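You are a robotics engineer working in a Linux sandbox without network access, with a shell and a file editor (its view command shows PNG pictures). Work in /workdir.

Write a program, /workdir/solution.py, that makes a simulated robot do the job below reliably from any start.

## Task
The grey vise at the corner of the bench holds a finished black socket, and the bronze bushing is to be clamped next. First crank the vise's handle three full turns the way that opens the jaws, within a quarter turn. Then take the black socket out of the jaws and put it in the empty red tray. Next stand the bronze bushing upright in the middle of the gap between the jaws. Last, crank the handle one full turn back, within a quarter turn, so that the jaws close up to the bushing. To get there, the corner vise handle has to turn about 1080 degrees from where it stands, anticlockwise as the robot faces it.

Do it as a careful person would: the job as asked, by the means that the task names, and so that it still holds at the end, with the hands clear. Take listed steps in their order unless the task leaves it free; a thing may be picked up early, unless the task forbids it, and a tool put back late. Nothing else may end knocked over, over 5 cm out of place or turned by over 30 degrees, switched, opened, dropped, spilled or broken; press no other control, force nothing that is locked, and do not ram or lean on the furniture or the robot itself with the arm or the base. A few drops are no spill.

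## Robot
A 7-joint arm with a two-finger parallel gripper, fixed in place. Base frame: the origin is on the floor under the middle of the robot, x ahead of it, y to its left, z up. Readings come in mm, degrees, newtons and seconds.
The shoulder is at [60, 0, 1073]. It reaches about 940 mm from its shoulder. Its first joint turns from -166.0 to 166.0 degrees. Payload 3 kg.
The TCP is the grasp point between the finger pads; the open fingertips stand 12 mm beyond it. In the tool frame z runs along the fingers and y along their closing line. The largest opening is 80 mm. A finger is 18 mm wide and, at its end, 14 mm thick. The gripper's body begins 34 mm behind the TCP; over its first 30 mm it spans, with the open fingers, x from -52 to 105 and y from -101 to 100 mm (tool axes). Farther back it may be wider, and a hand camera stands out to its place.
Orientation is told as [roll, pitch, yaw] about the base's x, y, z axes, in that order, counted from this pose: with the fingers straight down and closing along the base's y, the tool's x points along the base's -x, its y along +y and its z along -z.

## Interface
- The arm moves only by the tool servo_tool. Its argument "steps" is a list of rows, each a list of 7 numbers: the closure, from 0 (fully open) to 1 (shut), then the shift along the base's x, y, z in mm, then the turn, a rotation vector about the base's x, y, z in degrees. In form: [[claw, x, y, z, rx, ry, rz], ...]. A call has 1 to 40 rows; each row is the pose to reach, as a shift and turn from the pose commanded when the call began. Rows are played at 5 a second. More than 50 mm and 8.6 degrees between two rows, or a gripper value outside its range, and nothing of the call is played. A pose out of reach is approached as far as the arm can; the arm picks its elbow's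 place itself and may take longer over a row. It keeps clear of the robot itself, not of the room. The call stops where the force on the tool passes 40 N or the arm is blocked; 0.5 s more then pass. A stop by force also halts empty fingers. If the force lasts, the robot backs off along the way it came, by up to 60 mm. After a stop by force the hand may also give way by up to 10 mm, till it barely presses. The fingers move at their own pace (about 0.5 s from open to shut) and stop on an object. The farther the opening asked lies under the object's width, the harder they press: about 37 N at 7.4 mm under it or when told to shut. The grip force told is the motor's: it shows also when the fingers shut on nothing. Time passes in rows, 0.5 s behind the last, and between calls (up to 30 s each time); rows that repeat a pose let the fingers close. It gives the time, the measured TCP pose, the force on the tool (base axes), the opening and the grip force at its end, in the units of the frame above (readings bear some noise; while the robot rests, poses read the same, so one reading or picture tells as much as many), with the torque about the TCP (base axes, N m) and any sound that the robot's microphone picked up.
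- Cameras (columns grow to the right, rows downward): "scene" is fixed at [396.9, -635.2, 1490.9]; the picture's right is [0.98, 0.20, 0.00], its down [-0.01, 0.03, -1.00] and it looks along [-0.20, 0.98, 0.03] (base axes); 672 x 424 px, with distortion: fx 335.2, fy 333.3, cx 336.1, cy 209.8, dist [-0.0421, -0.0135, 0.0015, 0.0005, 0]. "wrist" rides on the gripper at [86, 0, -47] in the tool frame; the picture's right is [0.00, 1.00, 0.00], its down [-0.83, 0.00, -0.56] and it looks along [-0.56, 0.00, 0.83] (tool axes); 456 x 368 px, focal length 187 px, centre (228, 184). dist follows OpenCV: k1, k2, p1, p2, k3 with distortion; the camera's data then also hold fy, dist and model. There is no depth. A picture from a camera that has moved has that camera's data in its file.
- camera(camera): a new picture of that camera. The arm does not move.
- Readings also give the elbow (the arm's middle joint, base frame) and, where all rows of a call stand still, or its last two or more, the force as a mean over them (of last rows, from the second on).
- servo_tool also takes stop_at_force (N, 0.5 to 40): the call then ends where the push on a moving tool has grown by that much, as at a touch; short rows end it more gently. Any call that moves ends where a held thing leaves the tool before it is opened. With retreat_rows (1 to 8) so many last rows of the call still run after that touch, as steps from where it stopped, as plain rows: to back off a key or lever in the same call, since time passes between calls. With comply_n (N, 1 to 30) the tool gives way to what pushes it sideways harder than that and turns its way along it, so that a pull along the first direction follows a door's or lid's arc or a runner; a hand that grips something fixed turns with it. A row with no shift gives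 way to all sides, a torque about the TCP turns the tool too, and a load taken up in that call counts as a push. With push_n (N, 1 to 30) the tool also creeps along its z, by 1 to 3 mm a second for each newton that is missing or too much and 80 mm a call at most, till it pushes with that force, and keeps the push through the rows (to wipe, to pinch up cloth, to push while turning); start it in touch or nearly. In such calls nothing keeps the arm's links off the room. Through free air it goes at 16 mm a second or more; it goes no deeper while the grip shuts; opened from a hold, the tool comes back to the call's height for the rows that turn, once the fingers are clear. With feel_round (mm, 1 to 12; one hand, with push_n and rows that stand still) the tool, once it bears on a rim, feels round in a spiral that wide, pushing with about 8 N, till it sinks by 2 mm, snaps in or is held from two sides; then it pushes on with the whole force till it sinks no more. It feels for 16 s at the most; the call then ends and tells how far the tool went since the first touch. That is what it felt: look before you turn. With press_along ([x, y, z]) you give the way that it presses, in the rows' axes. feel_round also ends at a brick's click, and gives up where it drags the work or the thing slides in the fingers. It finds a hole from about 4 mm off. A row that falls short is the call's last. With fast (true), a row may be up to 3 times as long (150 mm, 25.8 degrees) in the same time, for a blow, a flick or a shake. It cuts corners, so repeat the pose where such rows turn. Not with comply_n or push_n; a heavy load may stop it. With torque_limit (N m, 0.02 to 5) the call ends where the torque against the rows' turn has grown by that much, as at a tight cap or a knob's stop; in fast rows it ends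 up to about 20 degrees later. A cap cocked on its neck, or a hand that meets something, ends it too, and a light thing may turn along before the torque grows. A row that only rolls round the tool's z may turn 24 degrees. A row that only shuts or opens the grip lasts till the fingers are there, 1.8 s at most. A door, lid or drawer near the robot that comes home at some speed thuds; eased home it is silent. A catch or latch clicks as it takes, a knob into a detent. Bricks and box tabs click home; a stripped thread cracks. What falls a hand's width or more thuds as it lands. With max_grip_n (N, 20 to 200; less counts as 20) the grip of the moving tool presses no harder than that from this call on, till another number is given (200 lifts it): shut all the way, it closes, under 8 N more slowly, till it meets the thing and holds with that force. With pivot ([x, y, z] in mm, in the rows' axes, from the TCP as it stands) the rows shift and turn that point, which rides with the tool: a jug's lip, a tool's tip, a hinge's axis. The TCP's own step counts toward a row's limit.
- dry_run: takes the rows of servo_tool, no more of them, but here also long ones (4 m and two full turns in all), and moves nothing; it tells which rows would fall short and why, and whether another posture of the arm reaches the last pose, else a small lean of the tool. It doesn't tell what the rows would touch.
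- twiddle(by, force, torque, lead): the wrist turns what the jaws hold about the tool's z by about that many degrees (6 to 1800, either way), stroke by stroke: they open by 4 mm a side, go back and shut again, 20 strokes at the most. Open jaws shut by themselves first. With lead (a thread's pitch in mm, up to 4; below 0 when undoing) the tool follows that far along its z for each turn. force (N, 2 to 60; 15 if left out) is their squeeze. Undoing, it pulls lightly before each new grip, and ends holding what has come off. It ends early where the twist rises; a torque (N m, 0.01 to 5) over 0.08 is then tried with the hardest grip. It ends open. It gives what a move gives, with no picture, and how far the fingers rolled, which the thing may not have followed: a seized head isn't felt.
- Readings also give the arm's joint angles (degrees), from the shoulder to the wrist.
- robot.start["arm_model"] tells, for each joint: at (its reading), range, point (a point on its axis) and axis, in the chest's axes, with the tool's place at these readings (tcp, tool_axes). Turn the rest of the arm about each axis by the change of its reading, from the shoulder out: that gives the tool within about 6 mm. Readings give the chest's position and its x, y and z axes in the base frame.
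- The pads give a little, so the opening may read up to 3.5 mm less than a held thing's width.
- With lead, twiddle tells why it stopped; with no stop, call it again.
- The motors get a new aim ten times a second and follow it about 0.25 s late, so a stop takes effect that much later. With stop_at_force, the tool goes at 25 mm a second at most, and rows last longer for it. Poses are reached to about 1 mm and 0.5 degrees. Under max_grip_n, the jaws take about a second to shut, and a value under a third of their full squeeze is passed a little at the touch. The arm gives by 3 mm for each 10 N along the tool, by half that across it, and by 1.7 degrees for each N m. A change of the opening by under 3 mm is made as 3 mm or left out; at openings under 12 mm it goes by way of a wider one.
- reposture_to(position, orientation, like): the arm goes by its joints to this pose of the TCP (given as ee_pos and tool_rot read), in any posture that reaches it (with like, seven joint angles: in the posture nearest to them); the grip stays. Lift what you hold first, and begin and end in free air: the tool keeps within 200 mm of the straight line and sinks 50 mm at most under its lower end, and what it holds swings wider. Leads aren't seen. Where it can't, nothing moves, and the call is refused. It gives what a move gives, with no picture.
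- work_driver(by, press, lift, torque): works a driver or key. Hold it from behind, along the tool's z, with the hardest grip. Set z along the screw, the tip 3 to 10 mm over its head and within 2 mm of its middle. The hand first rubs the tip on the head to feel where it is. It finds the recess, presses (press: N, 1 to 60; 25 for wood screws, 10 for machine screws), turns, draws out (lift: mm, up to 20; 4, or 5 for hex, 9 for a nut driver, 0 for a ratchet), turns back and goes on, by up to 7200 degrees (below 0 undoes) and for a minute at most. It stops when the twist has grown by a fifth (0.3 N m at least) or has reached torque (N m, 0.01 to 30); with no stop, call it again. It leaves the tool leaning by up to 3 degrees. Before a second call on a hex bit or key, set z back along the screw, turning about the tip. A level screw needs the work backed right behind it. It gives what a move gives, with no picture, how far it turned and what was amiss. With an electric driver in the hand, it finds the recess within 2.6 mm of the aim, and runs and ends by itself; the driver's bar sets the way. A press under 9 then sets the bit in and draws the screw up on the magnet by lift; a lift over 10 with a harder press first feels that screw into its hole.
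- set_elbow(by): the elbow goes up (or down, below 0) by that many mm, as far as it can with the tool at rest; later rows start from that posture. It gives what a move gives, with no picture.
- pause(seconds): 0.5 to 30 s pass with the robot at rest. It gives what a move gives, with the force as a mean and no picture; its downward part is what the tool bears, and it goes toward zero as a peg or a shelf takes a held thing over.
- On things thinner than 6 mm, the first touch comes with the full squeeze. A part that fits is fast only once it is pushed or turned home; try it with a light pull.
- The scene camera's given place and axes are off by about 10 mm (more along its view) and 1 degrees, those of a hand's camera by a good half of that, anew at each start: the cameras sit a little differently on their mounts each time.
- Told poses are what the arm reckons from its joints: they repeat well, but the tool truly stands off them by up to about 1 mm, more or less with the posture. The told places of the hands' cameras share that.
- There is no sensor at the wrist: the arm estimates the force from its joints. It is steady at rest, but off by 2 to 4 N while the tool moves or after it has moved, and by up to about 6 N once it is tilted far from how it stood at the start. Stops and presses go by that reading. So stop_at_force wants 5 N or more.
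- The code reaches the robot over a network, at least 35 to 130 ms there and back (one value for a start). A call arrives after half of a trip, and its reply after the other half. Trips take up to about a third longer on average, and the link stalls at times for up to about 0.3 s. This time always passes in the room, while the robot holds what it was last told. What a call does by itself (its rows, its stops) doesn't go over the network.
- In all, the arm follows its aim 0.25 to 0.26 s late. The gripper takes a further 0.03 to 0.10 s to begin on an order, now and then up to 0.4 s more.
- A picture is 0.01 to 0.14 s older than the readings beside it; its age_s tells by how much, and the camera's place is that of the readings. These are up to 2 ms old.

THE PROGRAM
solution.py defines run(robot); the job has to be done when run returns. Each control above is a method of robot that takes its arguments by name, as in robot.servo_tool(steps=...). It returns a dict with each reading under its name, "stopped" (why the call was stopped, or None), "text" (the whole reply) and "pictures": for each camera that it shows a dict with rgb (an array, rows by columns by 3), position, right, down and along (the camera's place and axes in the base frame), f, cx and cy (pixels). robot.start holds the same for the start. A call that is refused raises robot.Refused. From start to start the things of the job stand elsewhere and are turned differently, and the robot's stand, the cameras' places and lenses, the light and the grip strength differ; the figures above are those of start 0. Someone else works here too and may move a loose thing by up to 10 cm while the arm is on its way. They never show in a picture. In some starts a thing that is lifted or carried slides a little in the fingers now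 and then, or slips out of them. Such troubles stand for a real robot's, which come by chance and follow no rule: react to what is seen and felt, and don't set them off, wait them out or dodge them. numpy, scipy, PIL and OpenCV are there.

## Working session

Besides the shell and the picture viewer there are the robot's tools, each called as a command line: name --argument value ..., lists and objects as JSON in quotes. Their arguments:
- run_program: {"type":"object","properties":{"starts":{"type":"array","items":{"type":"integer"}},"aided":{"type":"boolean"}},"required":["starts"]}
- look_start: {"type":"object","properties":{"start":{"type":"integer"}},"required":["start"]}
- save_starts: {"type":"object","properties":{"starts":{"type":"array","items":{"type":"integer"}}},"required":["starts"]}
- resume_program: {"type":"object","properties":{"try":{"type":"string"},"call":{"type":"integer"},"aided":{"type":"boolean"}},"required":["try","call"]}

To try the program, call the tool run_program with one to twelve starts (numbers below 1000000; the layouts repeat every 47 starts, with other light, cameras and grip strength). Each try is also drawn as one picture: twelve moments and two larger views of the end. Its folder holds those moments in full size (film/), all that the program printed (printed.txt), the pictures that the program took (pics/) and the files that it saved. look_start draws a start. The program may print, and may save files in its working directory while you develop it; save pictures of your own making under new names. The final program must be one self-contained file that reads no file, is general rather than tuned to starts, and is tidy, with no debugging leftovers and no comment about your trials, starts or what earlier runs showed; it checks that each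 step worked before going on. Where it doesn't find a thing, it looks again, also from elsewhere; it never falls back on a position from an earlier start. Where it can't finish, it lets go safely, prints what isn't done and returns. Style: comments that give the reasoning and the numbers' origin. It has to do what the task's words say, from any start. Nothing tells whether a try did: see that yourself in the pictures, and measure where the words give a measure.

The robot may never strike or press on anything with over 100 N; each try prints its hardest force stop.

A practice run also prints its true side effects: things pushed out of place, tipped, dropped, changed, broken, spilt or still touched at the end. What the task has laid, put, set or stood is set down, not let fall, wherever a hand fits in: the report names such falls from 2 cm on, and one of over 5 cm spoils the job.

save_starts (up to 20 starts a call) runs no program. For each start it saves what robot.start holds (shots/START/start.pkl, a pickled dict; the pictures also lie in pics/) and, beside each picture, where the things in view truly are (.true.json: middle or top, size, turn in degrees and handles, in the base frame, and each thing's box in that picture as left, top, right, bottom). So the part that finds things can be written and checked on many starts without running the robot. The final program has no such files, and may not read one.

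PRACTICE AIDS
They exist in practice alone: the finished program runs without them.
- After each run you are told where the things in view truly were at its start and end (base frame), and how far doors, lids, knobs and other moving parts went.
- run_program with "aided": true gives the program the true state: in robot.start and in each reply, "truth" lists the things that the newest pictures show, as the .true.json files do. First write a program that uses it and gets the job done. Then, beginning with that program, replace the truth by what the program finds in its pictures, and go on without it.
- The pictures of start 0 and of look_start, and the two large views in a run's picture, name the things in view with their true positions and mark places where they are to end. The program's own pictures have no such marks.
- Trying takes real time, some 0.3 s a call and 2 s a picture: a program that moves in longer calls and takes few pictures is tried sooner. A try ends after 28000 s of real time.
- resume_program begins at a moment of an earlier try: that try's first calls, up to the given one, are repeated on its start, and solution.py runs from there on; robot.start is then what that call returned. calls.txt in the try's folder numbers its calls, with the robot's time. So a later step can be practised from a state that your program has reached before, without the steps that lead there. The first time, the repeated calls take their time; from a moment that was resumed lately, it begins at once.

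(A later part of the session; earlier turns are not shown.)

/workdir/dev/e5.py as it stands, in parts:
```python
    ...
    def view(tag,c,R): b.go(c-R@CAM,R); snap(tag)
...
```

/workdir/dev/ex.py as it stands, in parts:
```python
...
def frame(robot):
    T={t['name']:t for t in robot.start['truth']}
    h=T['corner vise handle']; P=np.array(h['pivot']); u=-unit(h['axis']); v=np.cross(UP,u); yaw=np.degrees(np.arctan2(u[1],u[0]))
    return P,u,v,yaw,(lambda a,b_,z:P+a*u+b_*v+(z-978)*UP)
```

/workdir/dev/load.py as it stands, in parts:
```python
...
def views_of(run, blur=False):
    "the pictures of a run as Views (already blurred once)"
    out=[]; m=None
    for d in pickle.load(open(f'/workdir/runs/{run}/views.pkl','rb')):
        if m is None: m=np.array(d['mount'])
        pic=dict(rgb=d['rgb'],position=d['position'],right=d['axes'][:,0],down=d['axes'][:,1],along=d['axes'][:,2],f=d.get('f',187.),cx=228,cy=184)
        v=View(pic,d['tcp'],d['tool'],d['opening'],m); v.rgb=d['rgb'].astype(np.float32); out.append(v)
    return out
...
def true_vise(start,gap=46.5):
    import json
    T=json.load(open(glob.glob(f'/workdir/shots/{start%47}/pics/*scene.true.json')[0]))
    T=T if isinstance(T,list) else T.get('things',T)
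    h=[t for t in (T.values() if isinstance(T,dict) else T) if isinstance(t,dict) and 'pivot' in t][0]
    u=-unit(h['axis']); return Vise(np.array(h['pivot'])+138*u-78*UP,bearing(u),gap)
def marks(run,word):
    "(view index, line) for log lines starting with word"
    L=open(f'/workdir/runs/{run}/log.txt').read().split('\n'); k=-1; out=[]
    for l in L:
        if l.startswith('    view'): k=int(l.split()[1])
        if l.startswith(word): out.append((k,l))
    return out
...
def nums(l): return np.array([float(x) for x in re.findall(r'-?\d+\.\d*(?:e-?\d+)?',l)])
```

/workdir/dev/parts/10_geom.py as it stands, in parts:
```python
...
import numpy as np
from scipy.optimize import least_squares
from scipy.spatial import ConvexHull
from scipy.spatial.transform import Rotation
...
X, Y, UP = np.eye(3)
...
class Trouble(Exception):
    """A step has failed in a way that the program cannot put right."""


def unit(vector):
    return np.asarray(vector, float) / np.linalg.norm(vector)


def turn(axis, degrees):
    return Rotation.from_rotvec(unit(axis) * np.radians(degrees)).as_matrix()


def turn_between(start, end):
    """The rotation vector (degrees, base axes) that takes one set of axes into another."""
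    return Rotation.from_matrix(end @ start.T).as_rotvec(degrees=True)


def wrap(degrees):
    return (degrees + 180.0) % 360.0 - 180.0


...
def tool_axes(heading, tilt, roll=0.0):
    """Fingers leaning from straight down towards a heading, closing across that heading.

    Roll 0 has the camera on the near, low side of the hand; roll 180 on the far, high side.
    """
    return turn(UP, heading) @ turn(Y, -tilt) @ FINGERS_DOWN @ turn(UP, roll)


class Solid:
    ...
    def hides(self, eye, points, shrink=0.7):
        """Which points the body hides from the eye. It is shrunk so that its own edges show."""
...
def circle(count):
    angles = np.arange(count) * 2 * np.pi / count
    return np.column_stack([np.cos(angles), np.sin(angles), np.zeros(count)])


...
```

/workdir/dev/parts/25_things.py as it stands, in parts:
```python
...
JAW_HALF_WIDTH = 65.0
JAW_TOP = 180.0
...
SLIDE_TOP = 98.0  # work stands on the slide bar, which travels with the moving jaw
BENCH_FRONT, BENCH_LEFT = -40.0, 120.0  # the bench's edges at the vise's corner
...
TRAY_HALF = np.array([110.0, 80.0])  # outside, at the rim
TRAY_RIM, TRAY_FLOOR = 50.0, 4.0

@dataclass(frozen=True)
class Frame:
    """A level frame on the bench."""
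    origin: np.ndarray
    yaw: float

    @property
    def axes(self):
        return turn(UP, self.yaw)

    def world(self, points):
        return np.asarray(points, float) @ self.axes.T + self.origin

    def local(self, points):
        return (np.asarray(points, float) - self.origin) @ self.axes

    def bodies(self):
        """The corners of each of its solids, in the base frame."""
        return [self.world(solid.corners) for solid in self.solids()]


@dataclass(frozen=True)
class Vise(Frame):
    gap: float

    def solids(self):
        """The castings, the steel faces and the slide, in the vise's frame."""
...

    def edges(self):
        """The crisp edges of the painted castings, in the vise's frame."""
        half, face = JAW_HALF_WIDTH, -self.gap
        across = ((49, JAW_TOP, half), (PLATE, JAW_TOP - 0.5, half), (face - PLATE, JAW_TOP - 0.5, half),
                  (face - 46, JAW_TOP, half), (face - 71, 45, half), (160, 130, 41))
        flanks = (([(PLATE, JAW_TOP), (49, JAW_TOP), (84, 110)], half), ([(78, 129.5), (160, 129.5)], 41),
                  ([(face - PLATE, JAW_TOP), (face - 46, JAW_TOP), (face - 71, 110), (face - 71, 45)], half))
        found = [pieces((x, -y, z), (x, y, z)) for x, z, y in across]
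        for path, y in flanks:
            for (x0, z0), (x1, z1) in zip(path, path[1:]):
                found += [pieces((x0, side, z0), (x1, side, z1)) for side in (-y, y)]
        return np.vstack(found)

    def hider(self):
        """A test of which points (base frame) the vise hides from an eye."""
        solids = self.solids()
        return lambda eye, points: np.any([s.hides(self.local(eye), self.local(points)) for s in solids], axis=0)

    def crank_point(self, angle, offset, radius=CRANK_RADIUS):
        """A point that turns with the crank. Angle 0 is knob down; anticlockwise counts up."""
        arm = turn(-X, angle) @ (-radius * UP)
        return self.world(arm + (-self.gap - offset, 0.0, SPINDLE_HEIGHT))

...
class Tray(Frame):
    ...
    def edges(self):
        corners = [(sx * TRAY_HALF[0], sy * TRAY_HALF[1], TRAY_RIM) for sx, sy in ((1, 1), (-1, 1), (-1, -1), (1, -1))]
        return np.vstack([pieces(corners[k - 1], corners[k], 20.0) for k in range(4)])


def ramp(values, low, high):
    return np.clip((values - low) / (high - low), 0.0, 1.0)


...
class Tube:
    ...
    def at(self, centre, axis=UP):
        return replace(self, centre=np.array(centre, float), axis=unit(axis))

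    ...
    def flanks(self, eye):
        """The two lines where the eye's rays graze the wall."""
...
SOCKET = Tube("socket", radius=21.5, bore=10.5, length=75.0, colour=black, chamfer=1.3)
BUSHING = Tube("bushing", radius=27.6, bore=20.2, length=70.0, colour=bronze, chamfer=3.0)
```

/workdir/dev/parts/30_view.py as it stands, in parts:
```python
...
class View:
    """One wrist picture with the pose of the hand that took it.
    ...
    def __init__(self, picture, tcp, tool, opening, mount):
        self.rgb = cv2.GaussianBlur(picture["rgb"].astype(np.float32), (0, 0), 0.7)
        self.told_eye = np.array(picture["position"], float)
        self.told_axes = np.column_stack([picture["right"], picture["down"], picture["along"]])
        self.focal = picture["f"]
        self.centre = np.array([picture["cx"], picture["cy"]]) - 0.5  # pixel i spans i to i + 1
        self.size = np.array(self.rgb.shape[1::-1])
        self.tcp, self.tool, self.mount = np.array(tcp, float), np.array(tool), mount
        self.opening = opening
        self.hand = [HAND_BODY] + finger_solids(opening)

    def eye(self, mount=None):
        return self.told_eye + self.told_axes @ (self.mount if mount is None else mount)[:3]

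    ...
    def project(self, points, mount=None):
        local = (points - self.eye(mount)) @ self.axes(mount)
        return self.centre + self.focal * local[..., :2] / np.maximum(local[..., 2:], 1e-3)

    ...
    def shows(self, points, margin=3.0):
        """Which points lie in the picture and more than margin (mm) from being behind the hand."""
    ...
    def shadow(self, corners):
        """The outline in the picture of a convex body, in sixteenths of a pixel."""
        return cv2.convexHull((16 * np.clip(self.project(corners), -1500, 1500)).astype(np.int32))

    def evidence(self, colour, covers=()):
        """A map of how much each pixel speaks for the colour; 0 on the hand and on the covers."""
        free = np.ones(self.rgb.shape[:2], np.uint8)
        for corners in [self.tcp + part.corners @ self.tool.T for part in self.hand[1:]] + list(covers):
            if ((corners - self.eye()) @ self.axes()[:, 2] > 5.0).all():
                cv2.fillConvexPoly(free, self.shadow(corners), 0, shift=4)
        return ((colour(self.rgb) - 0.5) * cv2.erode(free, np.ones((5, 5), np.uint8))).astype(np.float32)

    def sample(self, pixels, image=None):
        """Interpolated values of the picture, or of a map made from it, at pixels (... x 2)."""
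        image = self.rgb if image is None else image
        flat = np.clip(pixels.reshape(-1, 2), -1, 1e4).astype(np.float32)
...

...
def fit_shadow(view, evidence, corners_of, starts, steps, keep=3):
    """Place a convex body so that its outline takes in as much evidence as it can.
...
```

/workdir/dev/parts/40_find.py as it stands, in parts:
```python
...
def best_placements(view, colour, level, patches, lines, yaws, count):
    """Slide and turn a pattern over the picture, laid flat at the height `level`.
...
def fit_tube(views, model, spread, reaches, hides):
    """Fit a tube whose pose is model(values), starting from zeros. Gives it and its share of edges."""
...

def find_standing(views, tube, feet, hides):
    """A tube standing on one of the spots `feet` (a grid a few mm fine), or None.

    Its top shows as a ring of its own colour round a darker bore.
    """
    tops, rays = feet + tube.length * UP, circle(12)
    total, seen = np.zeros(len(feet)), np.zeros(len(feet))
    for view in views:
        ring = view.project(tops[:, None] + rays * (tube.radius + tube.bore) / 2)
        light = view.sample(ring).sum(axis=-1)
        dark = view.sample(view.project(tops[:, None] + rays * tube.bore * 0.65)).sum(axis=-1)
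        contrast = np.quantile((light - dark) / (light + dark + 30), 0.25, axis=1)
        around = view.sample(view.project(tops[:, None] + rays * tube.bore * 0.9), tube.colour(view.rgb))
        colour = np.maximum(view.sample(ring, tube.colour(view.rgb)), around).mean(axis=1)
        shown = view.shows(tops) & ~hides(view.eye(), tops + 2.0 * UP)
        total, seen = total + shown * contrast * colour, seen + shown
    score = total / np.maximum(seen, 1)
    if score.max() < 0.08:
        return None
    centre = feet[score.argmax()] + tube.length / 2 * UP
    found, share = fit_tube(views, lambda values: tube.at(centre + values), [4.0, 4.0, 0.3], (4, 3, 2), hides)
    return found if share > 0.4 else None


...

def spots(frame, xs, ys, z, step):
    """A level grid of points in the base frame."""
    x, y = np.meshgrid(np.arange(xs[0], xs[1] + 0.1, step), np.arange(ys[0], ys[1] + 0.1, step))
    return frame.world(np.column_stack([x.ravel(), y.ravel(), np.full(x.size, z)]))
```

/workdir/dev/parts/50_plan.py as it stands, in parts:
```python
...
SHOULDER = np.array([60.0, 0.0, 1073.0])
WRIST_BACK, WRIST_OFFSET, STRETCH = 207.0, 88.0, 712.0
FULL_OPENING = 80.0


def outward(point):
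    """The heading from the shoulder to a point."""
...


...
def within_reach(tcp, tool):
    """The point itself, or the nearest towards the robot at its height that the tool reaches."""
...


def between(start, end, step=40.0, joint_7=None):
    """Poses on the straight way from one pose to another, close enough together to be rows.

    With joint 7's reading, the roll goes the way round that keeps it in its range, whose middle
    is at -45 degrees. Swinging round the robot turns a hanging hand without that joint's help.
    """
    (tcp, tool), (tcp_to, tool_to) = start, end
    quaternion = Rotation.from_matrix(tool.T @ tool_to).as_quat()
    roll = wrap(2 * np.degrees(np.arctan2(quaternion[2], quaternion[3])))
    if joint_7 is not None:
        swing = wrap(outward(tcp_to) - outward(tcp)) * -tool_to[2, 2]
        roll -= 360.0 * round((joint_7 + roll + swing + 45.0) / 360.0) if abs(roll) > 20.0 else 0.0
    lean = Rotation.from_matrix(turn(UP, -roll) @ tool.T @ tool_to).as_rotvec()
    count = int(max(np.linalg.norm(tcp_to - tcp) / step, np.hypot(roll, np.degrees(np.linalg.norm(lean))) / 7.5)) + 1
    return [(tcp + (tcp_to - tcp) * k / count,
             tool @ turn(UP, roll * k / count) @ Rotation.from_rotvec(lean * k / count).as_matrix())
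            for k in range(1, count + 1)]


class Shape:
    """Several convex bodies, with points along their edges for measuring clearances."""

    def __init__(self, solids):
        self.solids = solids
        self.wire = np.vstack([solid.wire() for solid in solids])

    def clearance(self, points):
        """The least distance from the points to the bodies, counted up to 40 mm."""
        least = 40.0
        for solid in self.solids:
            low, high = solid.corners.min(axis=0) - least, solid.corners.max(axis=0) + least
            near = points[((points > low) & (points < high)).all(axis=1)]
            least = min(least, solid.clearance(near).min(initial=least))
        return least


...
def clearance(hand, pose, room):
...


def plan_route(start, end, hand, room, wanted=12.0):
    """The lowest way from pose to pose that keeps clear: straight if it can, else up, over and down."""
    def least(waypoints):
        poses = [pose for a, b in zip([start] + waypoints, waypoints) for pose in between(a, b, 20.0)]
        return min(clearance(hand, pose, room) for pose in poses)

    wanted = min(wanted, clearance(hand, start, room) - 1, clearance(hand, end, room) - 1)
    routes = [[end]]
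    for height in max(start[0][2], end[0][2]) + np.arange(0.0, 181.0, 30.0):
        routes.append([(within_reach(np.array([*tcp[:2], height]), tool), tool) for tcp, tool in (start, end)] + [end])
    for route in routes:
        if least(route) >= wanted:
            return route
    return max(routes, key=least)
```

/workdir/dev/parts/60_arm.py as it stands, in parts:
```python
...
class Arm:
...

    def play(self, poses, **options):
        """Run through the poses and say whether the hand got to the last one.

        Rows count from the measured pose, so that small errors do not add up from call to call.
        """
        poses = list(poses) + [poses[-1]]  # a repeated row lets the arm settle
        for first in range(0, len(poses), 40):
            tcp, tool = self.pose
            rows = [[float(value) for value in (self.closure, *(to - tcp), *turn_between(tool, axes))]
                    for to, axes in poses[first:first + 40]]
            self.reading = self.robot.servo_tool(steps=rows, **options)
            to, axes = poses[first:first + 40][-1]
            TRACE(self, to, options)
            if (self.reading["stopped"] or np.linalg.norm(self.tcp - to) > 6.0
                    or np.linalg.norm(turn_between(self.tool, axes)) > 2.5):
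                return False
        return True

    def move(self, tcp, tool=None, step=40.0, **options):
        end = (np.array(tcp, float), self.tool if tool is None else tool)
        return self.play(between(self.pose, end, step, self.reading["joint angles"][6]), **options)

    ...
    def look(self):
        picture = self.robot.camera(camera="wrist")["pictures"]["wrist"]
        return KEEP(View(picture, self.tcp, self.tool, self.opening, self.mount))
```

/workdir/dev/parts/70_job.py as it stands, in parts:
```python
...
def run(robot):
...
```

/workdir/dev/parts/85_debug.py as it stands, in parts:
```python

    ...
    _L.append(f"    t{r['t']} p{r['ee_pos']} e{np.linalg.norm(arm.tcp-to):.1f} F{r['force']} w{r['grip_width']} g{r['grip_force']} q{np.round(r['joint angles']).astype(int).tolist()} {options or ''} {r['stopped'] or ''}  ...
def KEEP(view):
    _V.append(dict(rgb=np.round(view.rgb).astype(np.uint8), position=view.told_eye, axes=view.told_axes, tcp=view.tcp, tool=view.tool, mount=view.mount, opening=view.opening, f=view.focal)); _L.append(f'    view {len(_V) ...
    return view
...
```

```bash
cd /workdir/dev; cp -r parts parts_v1; python3 - <<'EOF'
import re
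# ---------- geometry
p='parts/10_geom.py'; s=open(p).read()
s=s.replace('from scipy.optimize import least_squares\n','')
s=s.replace('''    """A step has failed in a way that the program cannot put right."""
''','''    """A step has failed."""


class Setback(Trouble):
    """A try has failed in a way that another try may put right."""
''')
s=s.replace('''def wrap(degrees):''','''def square_to(axis, vector):
    """The unit vector along that part of a vector which is at right angles to an axis."""
    return unit(vector - axis * (axis @ vector))


def wrap(degrees):''')
open(p,'w').write(s)

# ---------- things
p='parts/25_things.py'; s=open(p).read()
a=s.index('    def edges(self):\n        corners = [(sx'); b=s.index('def ramp')
s=s[:a]+'''    def holds(self, tube):
        """Whether all of a tube is inside the walls, and down on the floor."""
        corners = self.local(tube.corners())
        return bool((np.abs(corners[:, :2]) < TRAY_HALF).all() and corners[:, 2].min() < TRAY_FLOOR + 8.0)


'''+s[b:]
s=s.replace('''    def crank_point(self''','''    def holds(self, tube):
        """Whether a tube is down between the jaws."""
        x, y, z = self.local(tube.centre)
        return -self.gap < x < 0 and abs(y) < JAW_HALF_WIDTH and SLIDE_TOP < z < JAW_TOP

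    def crank_point(self''')
s=s.replace('''    @property
    def lean(self):
        return float(np.degrees(np.arccos(min(1.0, abs(self.axis[2])))))

    def ring(self, count):
        """Unit vectors round the axis."""
        side = unit(np.cross(self.axis, (0.8, 0.5, 0.33)))  # any direction that no axis takes
''','''    @property
    def stands(self):
        return abs(self.axis[2]) > np.cos(np.radians(10.0))

    def ring(self, count):
        """Unit vectors round the axis; for a lying tube the first one is level."""
        side = unit(np.cross(self.axis, X if abs(self.axis[2]) > 0.9 else UP))
''')
open(p,'w').write(s)

p='parts/30_view.py'; s=open(p).read()
s=s.replace("        self.opening = opening\n","")
open(p,'w').write(s)

# ---------- finders
p='parts/40_find.py'; s=open(p).read()
a=s.index('def find_standing'); b=s.index('def spots')
s=s[:a]+'''def refit(views, tube, hides, reaches=(4, 3, 2)):
    """Fit a resting tube that is roughly placed. A lying one may be propped up at one end."""
    def model(values):
        if tube.stands:
            return tube.at(tube.centre + values[:3])
        return tube.at(tube.centre + values[:3], turn(UP, values[3]) @ turn(tube.ring(1)[0], values[4]) @ tube.axis)

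    return fit_tube(views, model, [4.0, 4.0, 0.3] if tube.stands else [5.0, 5.0, 1.0, 6.0, 2.0], reaches, hides)


def in_colour(view, tube):
    """How much of a tube's outline is filled with its colour, from 0 to 1."""
    inside = cv2.fillConvexPoly(np.zeros(view.rgb.shape[:2], np.uint8), view.shadow(tube.corners()), 1, shift=4)
    return float(tube.colour(view.rgb)[inside > 0].sum() / max(1, inside.sum()))


def find_standing(view, tube, feet, hides):
    """Fits of a tube standing on one of the spots `feet`, a grid a few mm fine.

    Its top shows as a ring of its own colour round a darker bore.
    """
    tops, rays, coloured = feet + tube.length * UP, circle(12), tube.colour(view.rgb)
    ring = view.project(tops[:, None] + rays * (tube.radius - tube.chamfer + tube.bore) / 2)
    light = view.sample(ring).sum(axis=-1)
    dark = view.sample(view.project(tops[:, None] + rays * tube.bore * 0.75)).sum(axis=-1)
    contrast = np.quantile((light - dark) / (light + dark + 30), 0.25, axis=1)
    within = view.sample(view.project(tops[:, None] + rays * tube.bore * 0.9), coloured)
    score = contrast * np.maximum(view.sample(ring, coloured), within).mean(axis=1)
    score *= view.shows(tops) & ~hides(view.eye(), tops + 2.0 * UP)
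    fits = []
    while len(fits) < 3 and score.max() > 0.06:
        foot = feet[score.argmax()]
        fits.append(refit([view], tube.at(foot + tube.length / 2 * UP), hides))
        score[np.linalg.norm(feet - foot, axis=1) < 4.0] = 0.0
    return fits


def find_lying(view, tube, level, hides):
    """Fits of a tube lying on a surface at this height: a block of its colour with straight flanks."""
    half, radius = tube.length / 2, tube.radius
    patches = [(-half, half, -radius, radius, 1.0),
               (-half, half, radius, radius + 10, -0.3), (-half, half, -radius - 10, -radius, -0.3),
               (half, half + 10, -radius, radius, -0.2), (-half - 10, -half, -radius, radius, -0.2)]
    lines = [(-half, half, y - 2.5, y + 2.5, 0.25) for y in (-radius, radius)]
    places = best_placements(view, tube.colour, level + radius, patches, lines, np.arange(0.0, 180.0, 7.5), 8)
    fits = [refit([view], tube.at((x, y, level + radius), turn(UP, yaw) @ X), hides, (8, 5, 3, 2))
            for _, x, y, yaw in places]
    return [(found, share) for found, share in fits if in_colour(view, found) > 0.45]


def find_held(view, expected, hides):
    """Where a tube sits in the fingers, or None. It can slide along the pads and swing between them."""
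    along_pads, closing = view.tool[:, [0, 2]], view.tool[:, 1]

    def slid(values):
        swing = turn(closing, values[2])
        return expected.at(view.tcp + swing @ (expected.centre - view.tcp) + along_pads @ values[:2],
                           swing @ expected.axis)

    def refined(rough):
        def model(values):
            swing = turn(closing, values[3]) @ turn(np.cross(closing, rough.axis), values[4])
            return rough.at(rough.centre + view.tool @ values[:3], swing @ rough.axis)
        return fit_tube([view], model, [3.0, 1.0, 3.0, 4.0, 1.0], (8, 5, 3, 2), hides)

    starts = [(x, z, swing) for x in (-8, 0, 8) for z in (-8, 0, 8, 16) for swing in range(-90, 91, 10)]
    values, _ = fit_shadow(view, view.evidence(expected.colour), lambda values: slid(values).corners(),
                           starts, [3.0, 3.0, 4.0])
    guesses = [(0, 0, 0), values, (0, 4, 0), (0, 8, 0), (0, 0, -5), (0, 0, 5)]
    fits = [refined(slid(np.array(guess, float))) for guess in guesses]
    found, share = max(fits, key=lambda fit: fit[1])
    if fits[0][1] > share - 0.05:  # no other guess is clearly better than that it has stayed put
        found, share = fits[0]
    return found if share > 0.4 else None


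'''+s[b:]
open(p,'w').write(s)

# ---------- planning
p='parts/50_plan.py'; s=open(p).read()
s=s.replace('''WRIST_BACK, WRIST_OFFSET, STRETCH = 207.0, 88.0, 712.0
''','''WRIST_BACK, WRIST_OFFSET, STRETCH = 207.0, 88.0, 712.0
UPPER_ARM, FOREARM, FOREARM_KINK = 327.0, 393.0, 12.0  # the elbow is offset, so the forearm droops 12 degrees more
LINK_RADIUS = 60.0
''')
a=s.index('def between'); b=s.index('class Shape')
s=s[:a]+'''def forearm_for(tcp, tool):
    """Points along the wrist and the forearm with the elbow up, or None if a wrist joint is near its stop."""
    fingers, flange = tool[:, 2], tcp - WRIST_BACK * tool[:, 2]
    forearm = unit(flange - SHOULDER)
    for _ in range(3):  # the wrist's place and the forearm's direction depend on each other
        wrist = flange - WRIST_OFFSET * square_to(fingers, forearm)
        span, left = np.linalg.norm(wrist - SHOULDER), unit(np.cross(UP, wrist - SHOULDER))
        droop = np.degrees(np.arccos(min(1.0, (FOREARM ** 2 + span ** 2 - UPPER_ARM ** 2) / (2 * FOREARM * span))))
        forearm = turn(left, droop + FOREARM_KINK) @ unit(wrist - SHOULDER)
    hinge = np.cross(forearm, fingers)  # along joint 6, and as long as the sine of its angle
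    joint_7 = np.degrees(np.arctan2(np.cross(hinge, tool[:, 1]) @ fingers, hinge @ tool[:, 1]))
    if np.linalg.norm(hinge) < 0.3 or hinge @ left < 0.0 or abs(wrap(joint_7 + 45.0)) > 150.0:
        return None
    return np.vstack([np.linspace(flange, wrist, 4), np.linspace(wrist, wrist - 300.0 * forearm, 11)])


def between(start, end, joint_7, step=40.0):
    """Poses on the way from one pose to another, close enough together to be rows.

    The way is straight, but bends towards the robot where the hand's lean would put it out of
    reach. The roll goes the way round that keeps joint 7 in its range, whose middle is at -45
    degrees; swinging round the robot turns a hanging hand without that joint's help.
    """
    (tcp, tool), (tcp_to, tool_to) = start, end
    quaternion = Rotation.from_matrix(tool.T @ tool_to).as_quat()
    roll = wrap(2 * np.degrees(np.arctan2(quaternion[2], quaternion[3])))
    if abs(roll) > 20.0:
        swing = wrap(outward(tcp_to) - outward(tcp)) * -tool_to[2, 2]
        roll -= 360.0 * round((joint_7 + roll + swing + 45.0) / 360.0)
    lean = turn_between(tool @ turn(UP, roll), tool_to)
    count = int(max(np.linalg.norm(tcp_to - tcp) / step, np.hypot(roll, np.linalg.norm(lean)) / 7.5)) + 1
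    poses = []
    for part in np.arange(1, count) / count:
        axes = Rotation.from_rotvec(part * lean, degrees=True).as_matrix() @ tool @ turn(UP, part * roll)
        poses.append((within_reach(tcp + part * (tcp_to - tcp), axes), axes))
    return poses + [end]


'''+s[b:]
s=s.replace('''    def clearance(self, points):
        """The least distance from the points to the bodies, counted up to 40 mm."""
        least = 40.0
''','''    def clearance(self, points, least=40.0):
        """The least distance from the points to the bodies, counted up to `least`."""
''')
s=s.replace('def plan_route(start, end, hand, room, wanted=12.0):','def plan_route(start, end, joint_7, hand, room, wanted=12.0):').replace('between(a, b, 20.0)','between(a, b, joint_7, 20.0)')
s+='''

@dataclass(frozen=True)
class Grip:
    """How the fingers take a tube, told as if it stood: their lean, and how far below its top and past its axis.

    A positive lean has the camera on the low side of the hand, a negative one on the high side.
    """
    tilt: float
    depth: float
    past: float = 0.0

    def holding(self, tube):
        """The tube in the tool frame."""
        tool = tool_axes(0.0, abs(self.tilt), 0.0 if self.tilt > 0 else 180.0)
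        return tube.at(np.array([-self.past, 0.0, self.depth - tube.length / 2]) @ tool, UP @ tool)


def hand_pose(held, tube, closing):
    """The pose that brings a held tube (tool frame) to where `tube` is, with the fingers closing that way."""
    def axes(axis, side):
        return np.column_stack([axis, square_to(axis, side), np.cross(axis, square_to(axis, side))])

    tool = axes(tube.axis, closing) @ axes(held.axis, Y).T
    return tube.centre - tool @ held.centre, tool
'''
open(p,'w').write(s)

p='parts/60_arm.py'; s=open(p).read()
s=s.replace('''between(self.pose, end, step, self.reading["joint angles"][6])''','between(self.pose, end, self.joint_7, step)')
s=s.replace('''    def play(self''','''    @property
    def joint_7(self):
        return self.reading["joint angles"][6]

    def play(self''')
s=s.replace("KEEP(View(picture, self.tcp, self.tool, self.opening, self.mount))","KEEP(View(picture, self.tcp, self.tool, self.opening, self.mount), self.opening)")
open(p,'w').write(s)
p='parts/85_debug.py'; s=open(p).read()
s=s.replace('def KEEP(view):','def KEEP(view, opening):').replace('opening=view.opening','opening=opening')
open(p,'w').write(s)
EOF
cat > t6.py <<'EOF'
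from load import *
from multiprocessing import Pool
def job(run):
    s=int(run.split('start')[1]); V=views_of(run); vs=true_vise(s,64.5); H=vs.hider(); out=run+'\n  near'
    for j,(k,l) in enumerate(marks(run,'pick')[:2]):
        t=(SOCKET if j==0 else BUSHING).at(nums(l)[:3]); f,sh=refit([V[k]],t,H,(6,4,3,2)); g,s2=refit([V[k]],t.at(t.centre+[14,14,0]),H,(6,4,3,2))
        out+=f' {sh:.2f} {(f.centre-t.centre)[:2]} off {s2:.2f}'
    out+=' held'
    L=marks(run,'held')
    for k,l in L:
        n=nums(l); v=V[k]; T=SOCKET if k<marks(run,'in tray')[1][0] else BUSHING
        f=find_held(v,T.at(v.tcp+v.tool@n[:3],v.tool@n[3:6]),H)
        out+=f' {np.array([*((f.centre-v.tcp)@v.tool-n[:3])[[0,2]],np.degrees((f.axis@v.tool)[0]-n[3])])}' if f else ' None'
    bench=spots(vs,(BENCH_FRONT,330),(-520,BENCH_LEFT),0,3); bench=bench[np.linalg.norm(vs.local(bench)[:,:2]-(70,0),axis=1)>95]
    for k in (marks(run,'gap')[0][0]-1,marks(run,'tray ')[0][0]):
      out+='\n  top'
      for T in (SOCKET,BUSHING):
        for nm,feet in (('gap',spots(vs,(-vs.gap+18,-18),(-40,40),SLIDE_TOP,2)),('jaw',spots(vs,(-110,49),(-65,65),180,3)),('bench',bench)):
            F=find_standing(V[k],T,feet,H)
            if F: f,sh=max(F,key=lambda x:x[1]); out+=f' {T.name[0]}-{nm} {sh:.2f}{vs.local(f.foot)[:2].round().astype(int)}'
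        for lv in (900,998,1080):
            F=find_lying(V[k],T,lv,H)
            if F: f,sh=max(F,key=lambda x:x[1]); out+=f' {T.name[0]}L{lv} {sh:.2f}'
    return out
if __name__=='__main__':
    for o in Pool(2).map(job,[f'012_start{s}' for s in (0,3,7,8,9,10,32,34)]): print(o)
EOF
OMP_NUM_THREADS=1 python3 t6.py
```

```text
012_start0
  near 0.87 [-0.7 -0.6] off 0.20 0.93 [-0.4  0.1] off 0.15 held [ 2.5 -2.7  4.1] [-1.2  0.8 -0.9] [ 0.2 -1.1  1.1]
  top s-gap 0.82[-45  -1] s-jaw 0.20[-71  53] s-bench 0.48[  30 -155] sL900 0.62 sL998 0.50 sL1080 0.39 b-jaw 0.33[-39 -53] b-bench 0.92[  32 -159] bL900 0.57 bL998 0.56
  top s-gap 0.82[-45  -3] s-bench 0.49[  36 -165] sL900 0.73 sL998 0.43 sL1080 0.43 b-bench 0.71[  32 -160] bL900 0.62
012_start3
  near 0.91 [-0.1 -1.1] off 0.27 0.94 [-0.3  0.5] off 0.10 held [ 0.3 -0.5 -1.6] [-1.5  1.  -1.7] [-2.   1.7 -1.6]
  top s-gap 0.79[-44   1] s-jaw 0.14[-74  54] s-bench 0.39[  26 -145] sL900 0.74 sL998 0.46 sL1080 0.34 b-bench 0.83[  26 -153] bL900 0.52 bL998 0.47
  top s-gap 0.24[-43 -32] s-bench 0.42[319 -69] sL900 0.69 sL998 0.41 sL1080 0.51 b-bench 0.71[  26 -154] bL900 0.43
012_start7
  near 0.91 [-1.  -0.3] off 0.28 0.91 [ 0.5 -0.2] off 0.28 held [ 0.8 -2.4  0.7] [-0.5  0.7 -0.3] [ 0.6 -0.5 -0. ]
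  top s-gap 0.91[-44   1] s-jaw 0.30[-82  64] s-bench 0.45[  26 -159] sL900 0.75 sL998 0.70 sL1080 0.68 b-jaw 0.36[-38 -50] b-bench 0.89[  29 -163] bL900 0.63 bL998 0.51
  top s-gap 0.86[-44   0] s-bench 0.48[  34 -169] sL900 0.82 sL998 0.51 sL1080 0.36 b-bench 0.79[  29 -163] bL900 0.65 bL998 0.63
012_start8
  near 1.00 [-0.3 -1.2] off 0.25 0.93 [0.5 0.1] off 0.16 held [ 1.8 -2.3  2.3]
  top s-gap 0.89[-44   1] s-jaw 0.15[-78  59] s-bench 0.37[  30 -144] sL900 0.62 sL998 0.50 sL1080 0.66 b-bench 0.97[  32 -156] bL900 0.50
  top s-gap 0.86[-44  -1] s-bench 0.47[  36 -164] sL900 0.70 sL998 0.44 sL1080 0.41 b-bench 0.76[  32 -157] bL900 0.49
012_start9
  near 0.98 [-0.7  0.7] off 0.29 0.92 [ 0.4 -0.1] off 0.28 held [ 0.1 -0.9 -1.2] [-0.3 -0.1  0.2] [-0.1  0.6 -0.6]
  top s-gap 0.93[-44   0] s-jaw 0.31[-82  58] s-bench 0.37[  31 -162] sL900 0.53 sL998 0.53 sL1080 0.61 b-bench 0.93[  38 -173] bL900 0.59
  top s-gap 0.85[-44  -1] s-bench 0.52[319 -69] sL900 0.78 sL998 0.57 sL1080 0.44 b-bench 0.84[  38 -174] bL900 0.47
012_start10
  near 0.83 [-1.3 -0.4] off 0.09 0.96 [0.1 0. ] off 0.30 held [ 1.1 -0.8  0. ] [-0.3 -0.5 -0.3] [-0.1 -0.1  0.4] [ 0.6 -0.1  0.4]
  top s-gap 0.85[-43   1] s-jaw 0.16[-69  49] s-bench 0.36[  13 -135] sL900 0.56 sL998 0.49 sL1080 0.45 b-bench 0.89[  22 -142] bL900 0.57 bL998 0.57
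  top s-gap 0.87[-43   0] s-bench 0.44[  28 -152] sL900 0.83 sL998 0.53 sL1080 0.43 b-bench 0.78[  22 -143] bL900 0.68 bL998 0.75
012_start32
  near 0.85 [-1.6 -0.7] off 0.09 0.98 [ 0.6 -0.1] off 0.22 held [ 0.5 -0.1 -1.2] [0.1 0.  0.3] [-0.  -0.5  0.6] [ 0.7 -0.7  0.5]
  top s-gap 0.85[-39  -6] s-jaw 0.17[-50  -7] s-bench 0.41[  25 -134] sL900 0.53 sL998 0.53 sL1080 0.66 b-bench 0.89[  28 -146] bL900 0.55 bL998 0.55
  top s-gap 0.33[-21 -30] s-bench 0.45[317 -71] sL900 0.73 sL998 0.53 sL1080 0.46 b-bench 0.84[  28 -147] bL900 0.49 bL998 0.50
012_start34
  near 0.82 [-1.6 -1.3] off 0.09 0.98 [-0.2 -0.5] off 0.14 held [ 1.4 -0.   2.5] [ 0.6 -0.6  1. ] [-0.4  1.2 -1.4]
  top s-gap 0.74[-43   0] s-jaw 0.23[-78  49] s-bench 0.46[  25 -167] sL900 0.56 sL998 0.43 sL1080 0.45 b-bench 0.76[  28 -170] bL900 0.37
  top s-gap 0.85[-44   0] s-bench 0.47[  30 -173] sL900 0.75 sL998 0.43 sL1080 0.40 b-bench 0.72[  28 -169] bL900 0.41
```

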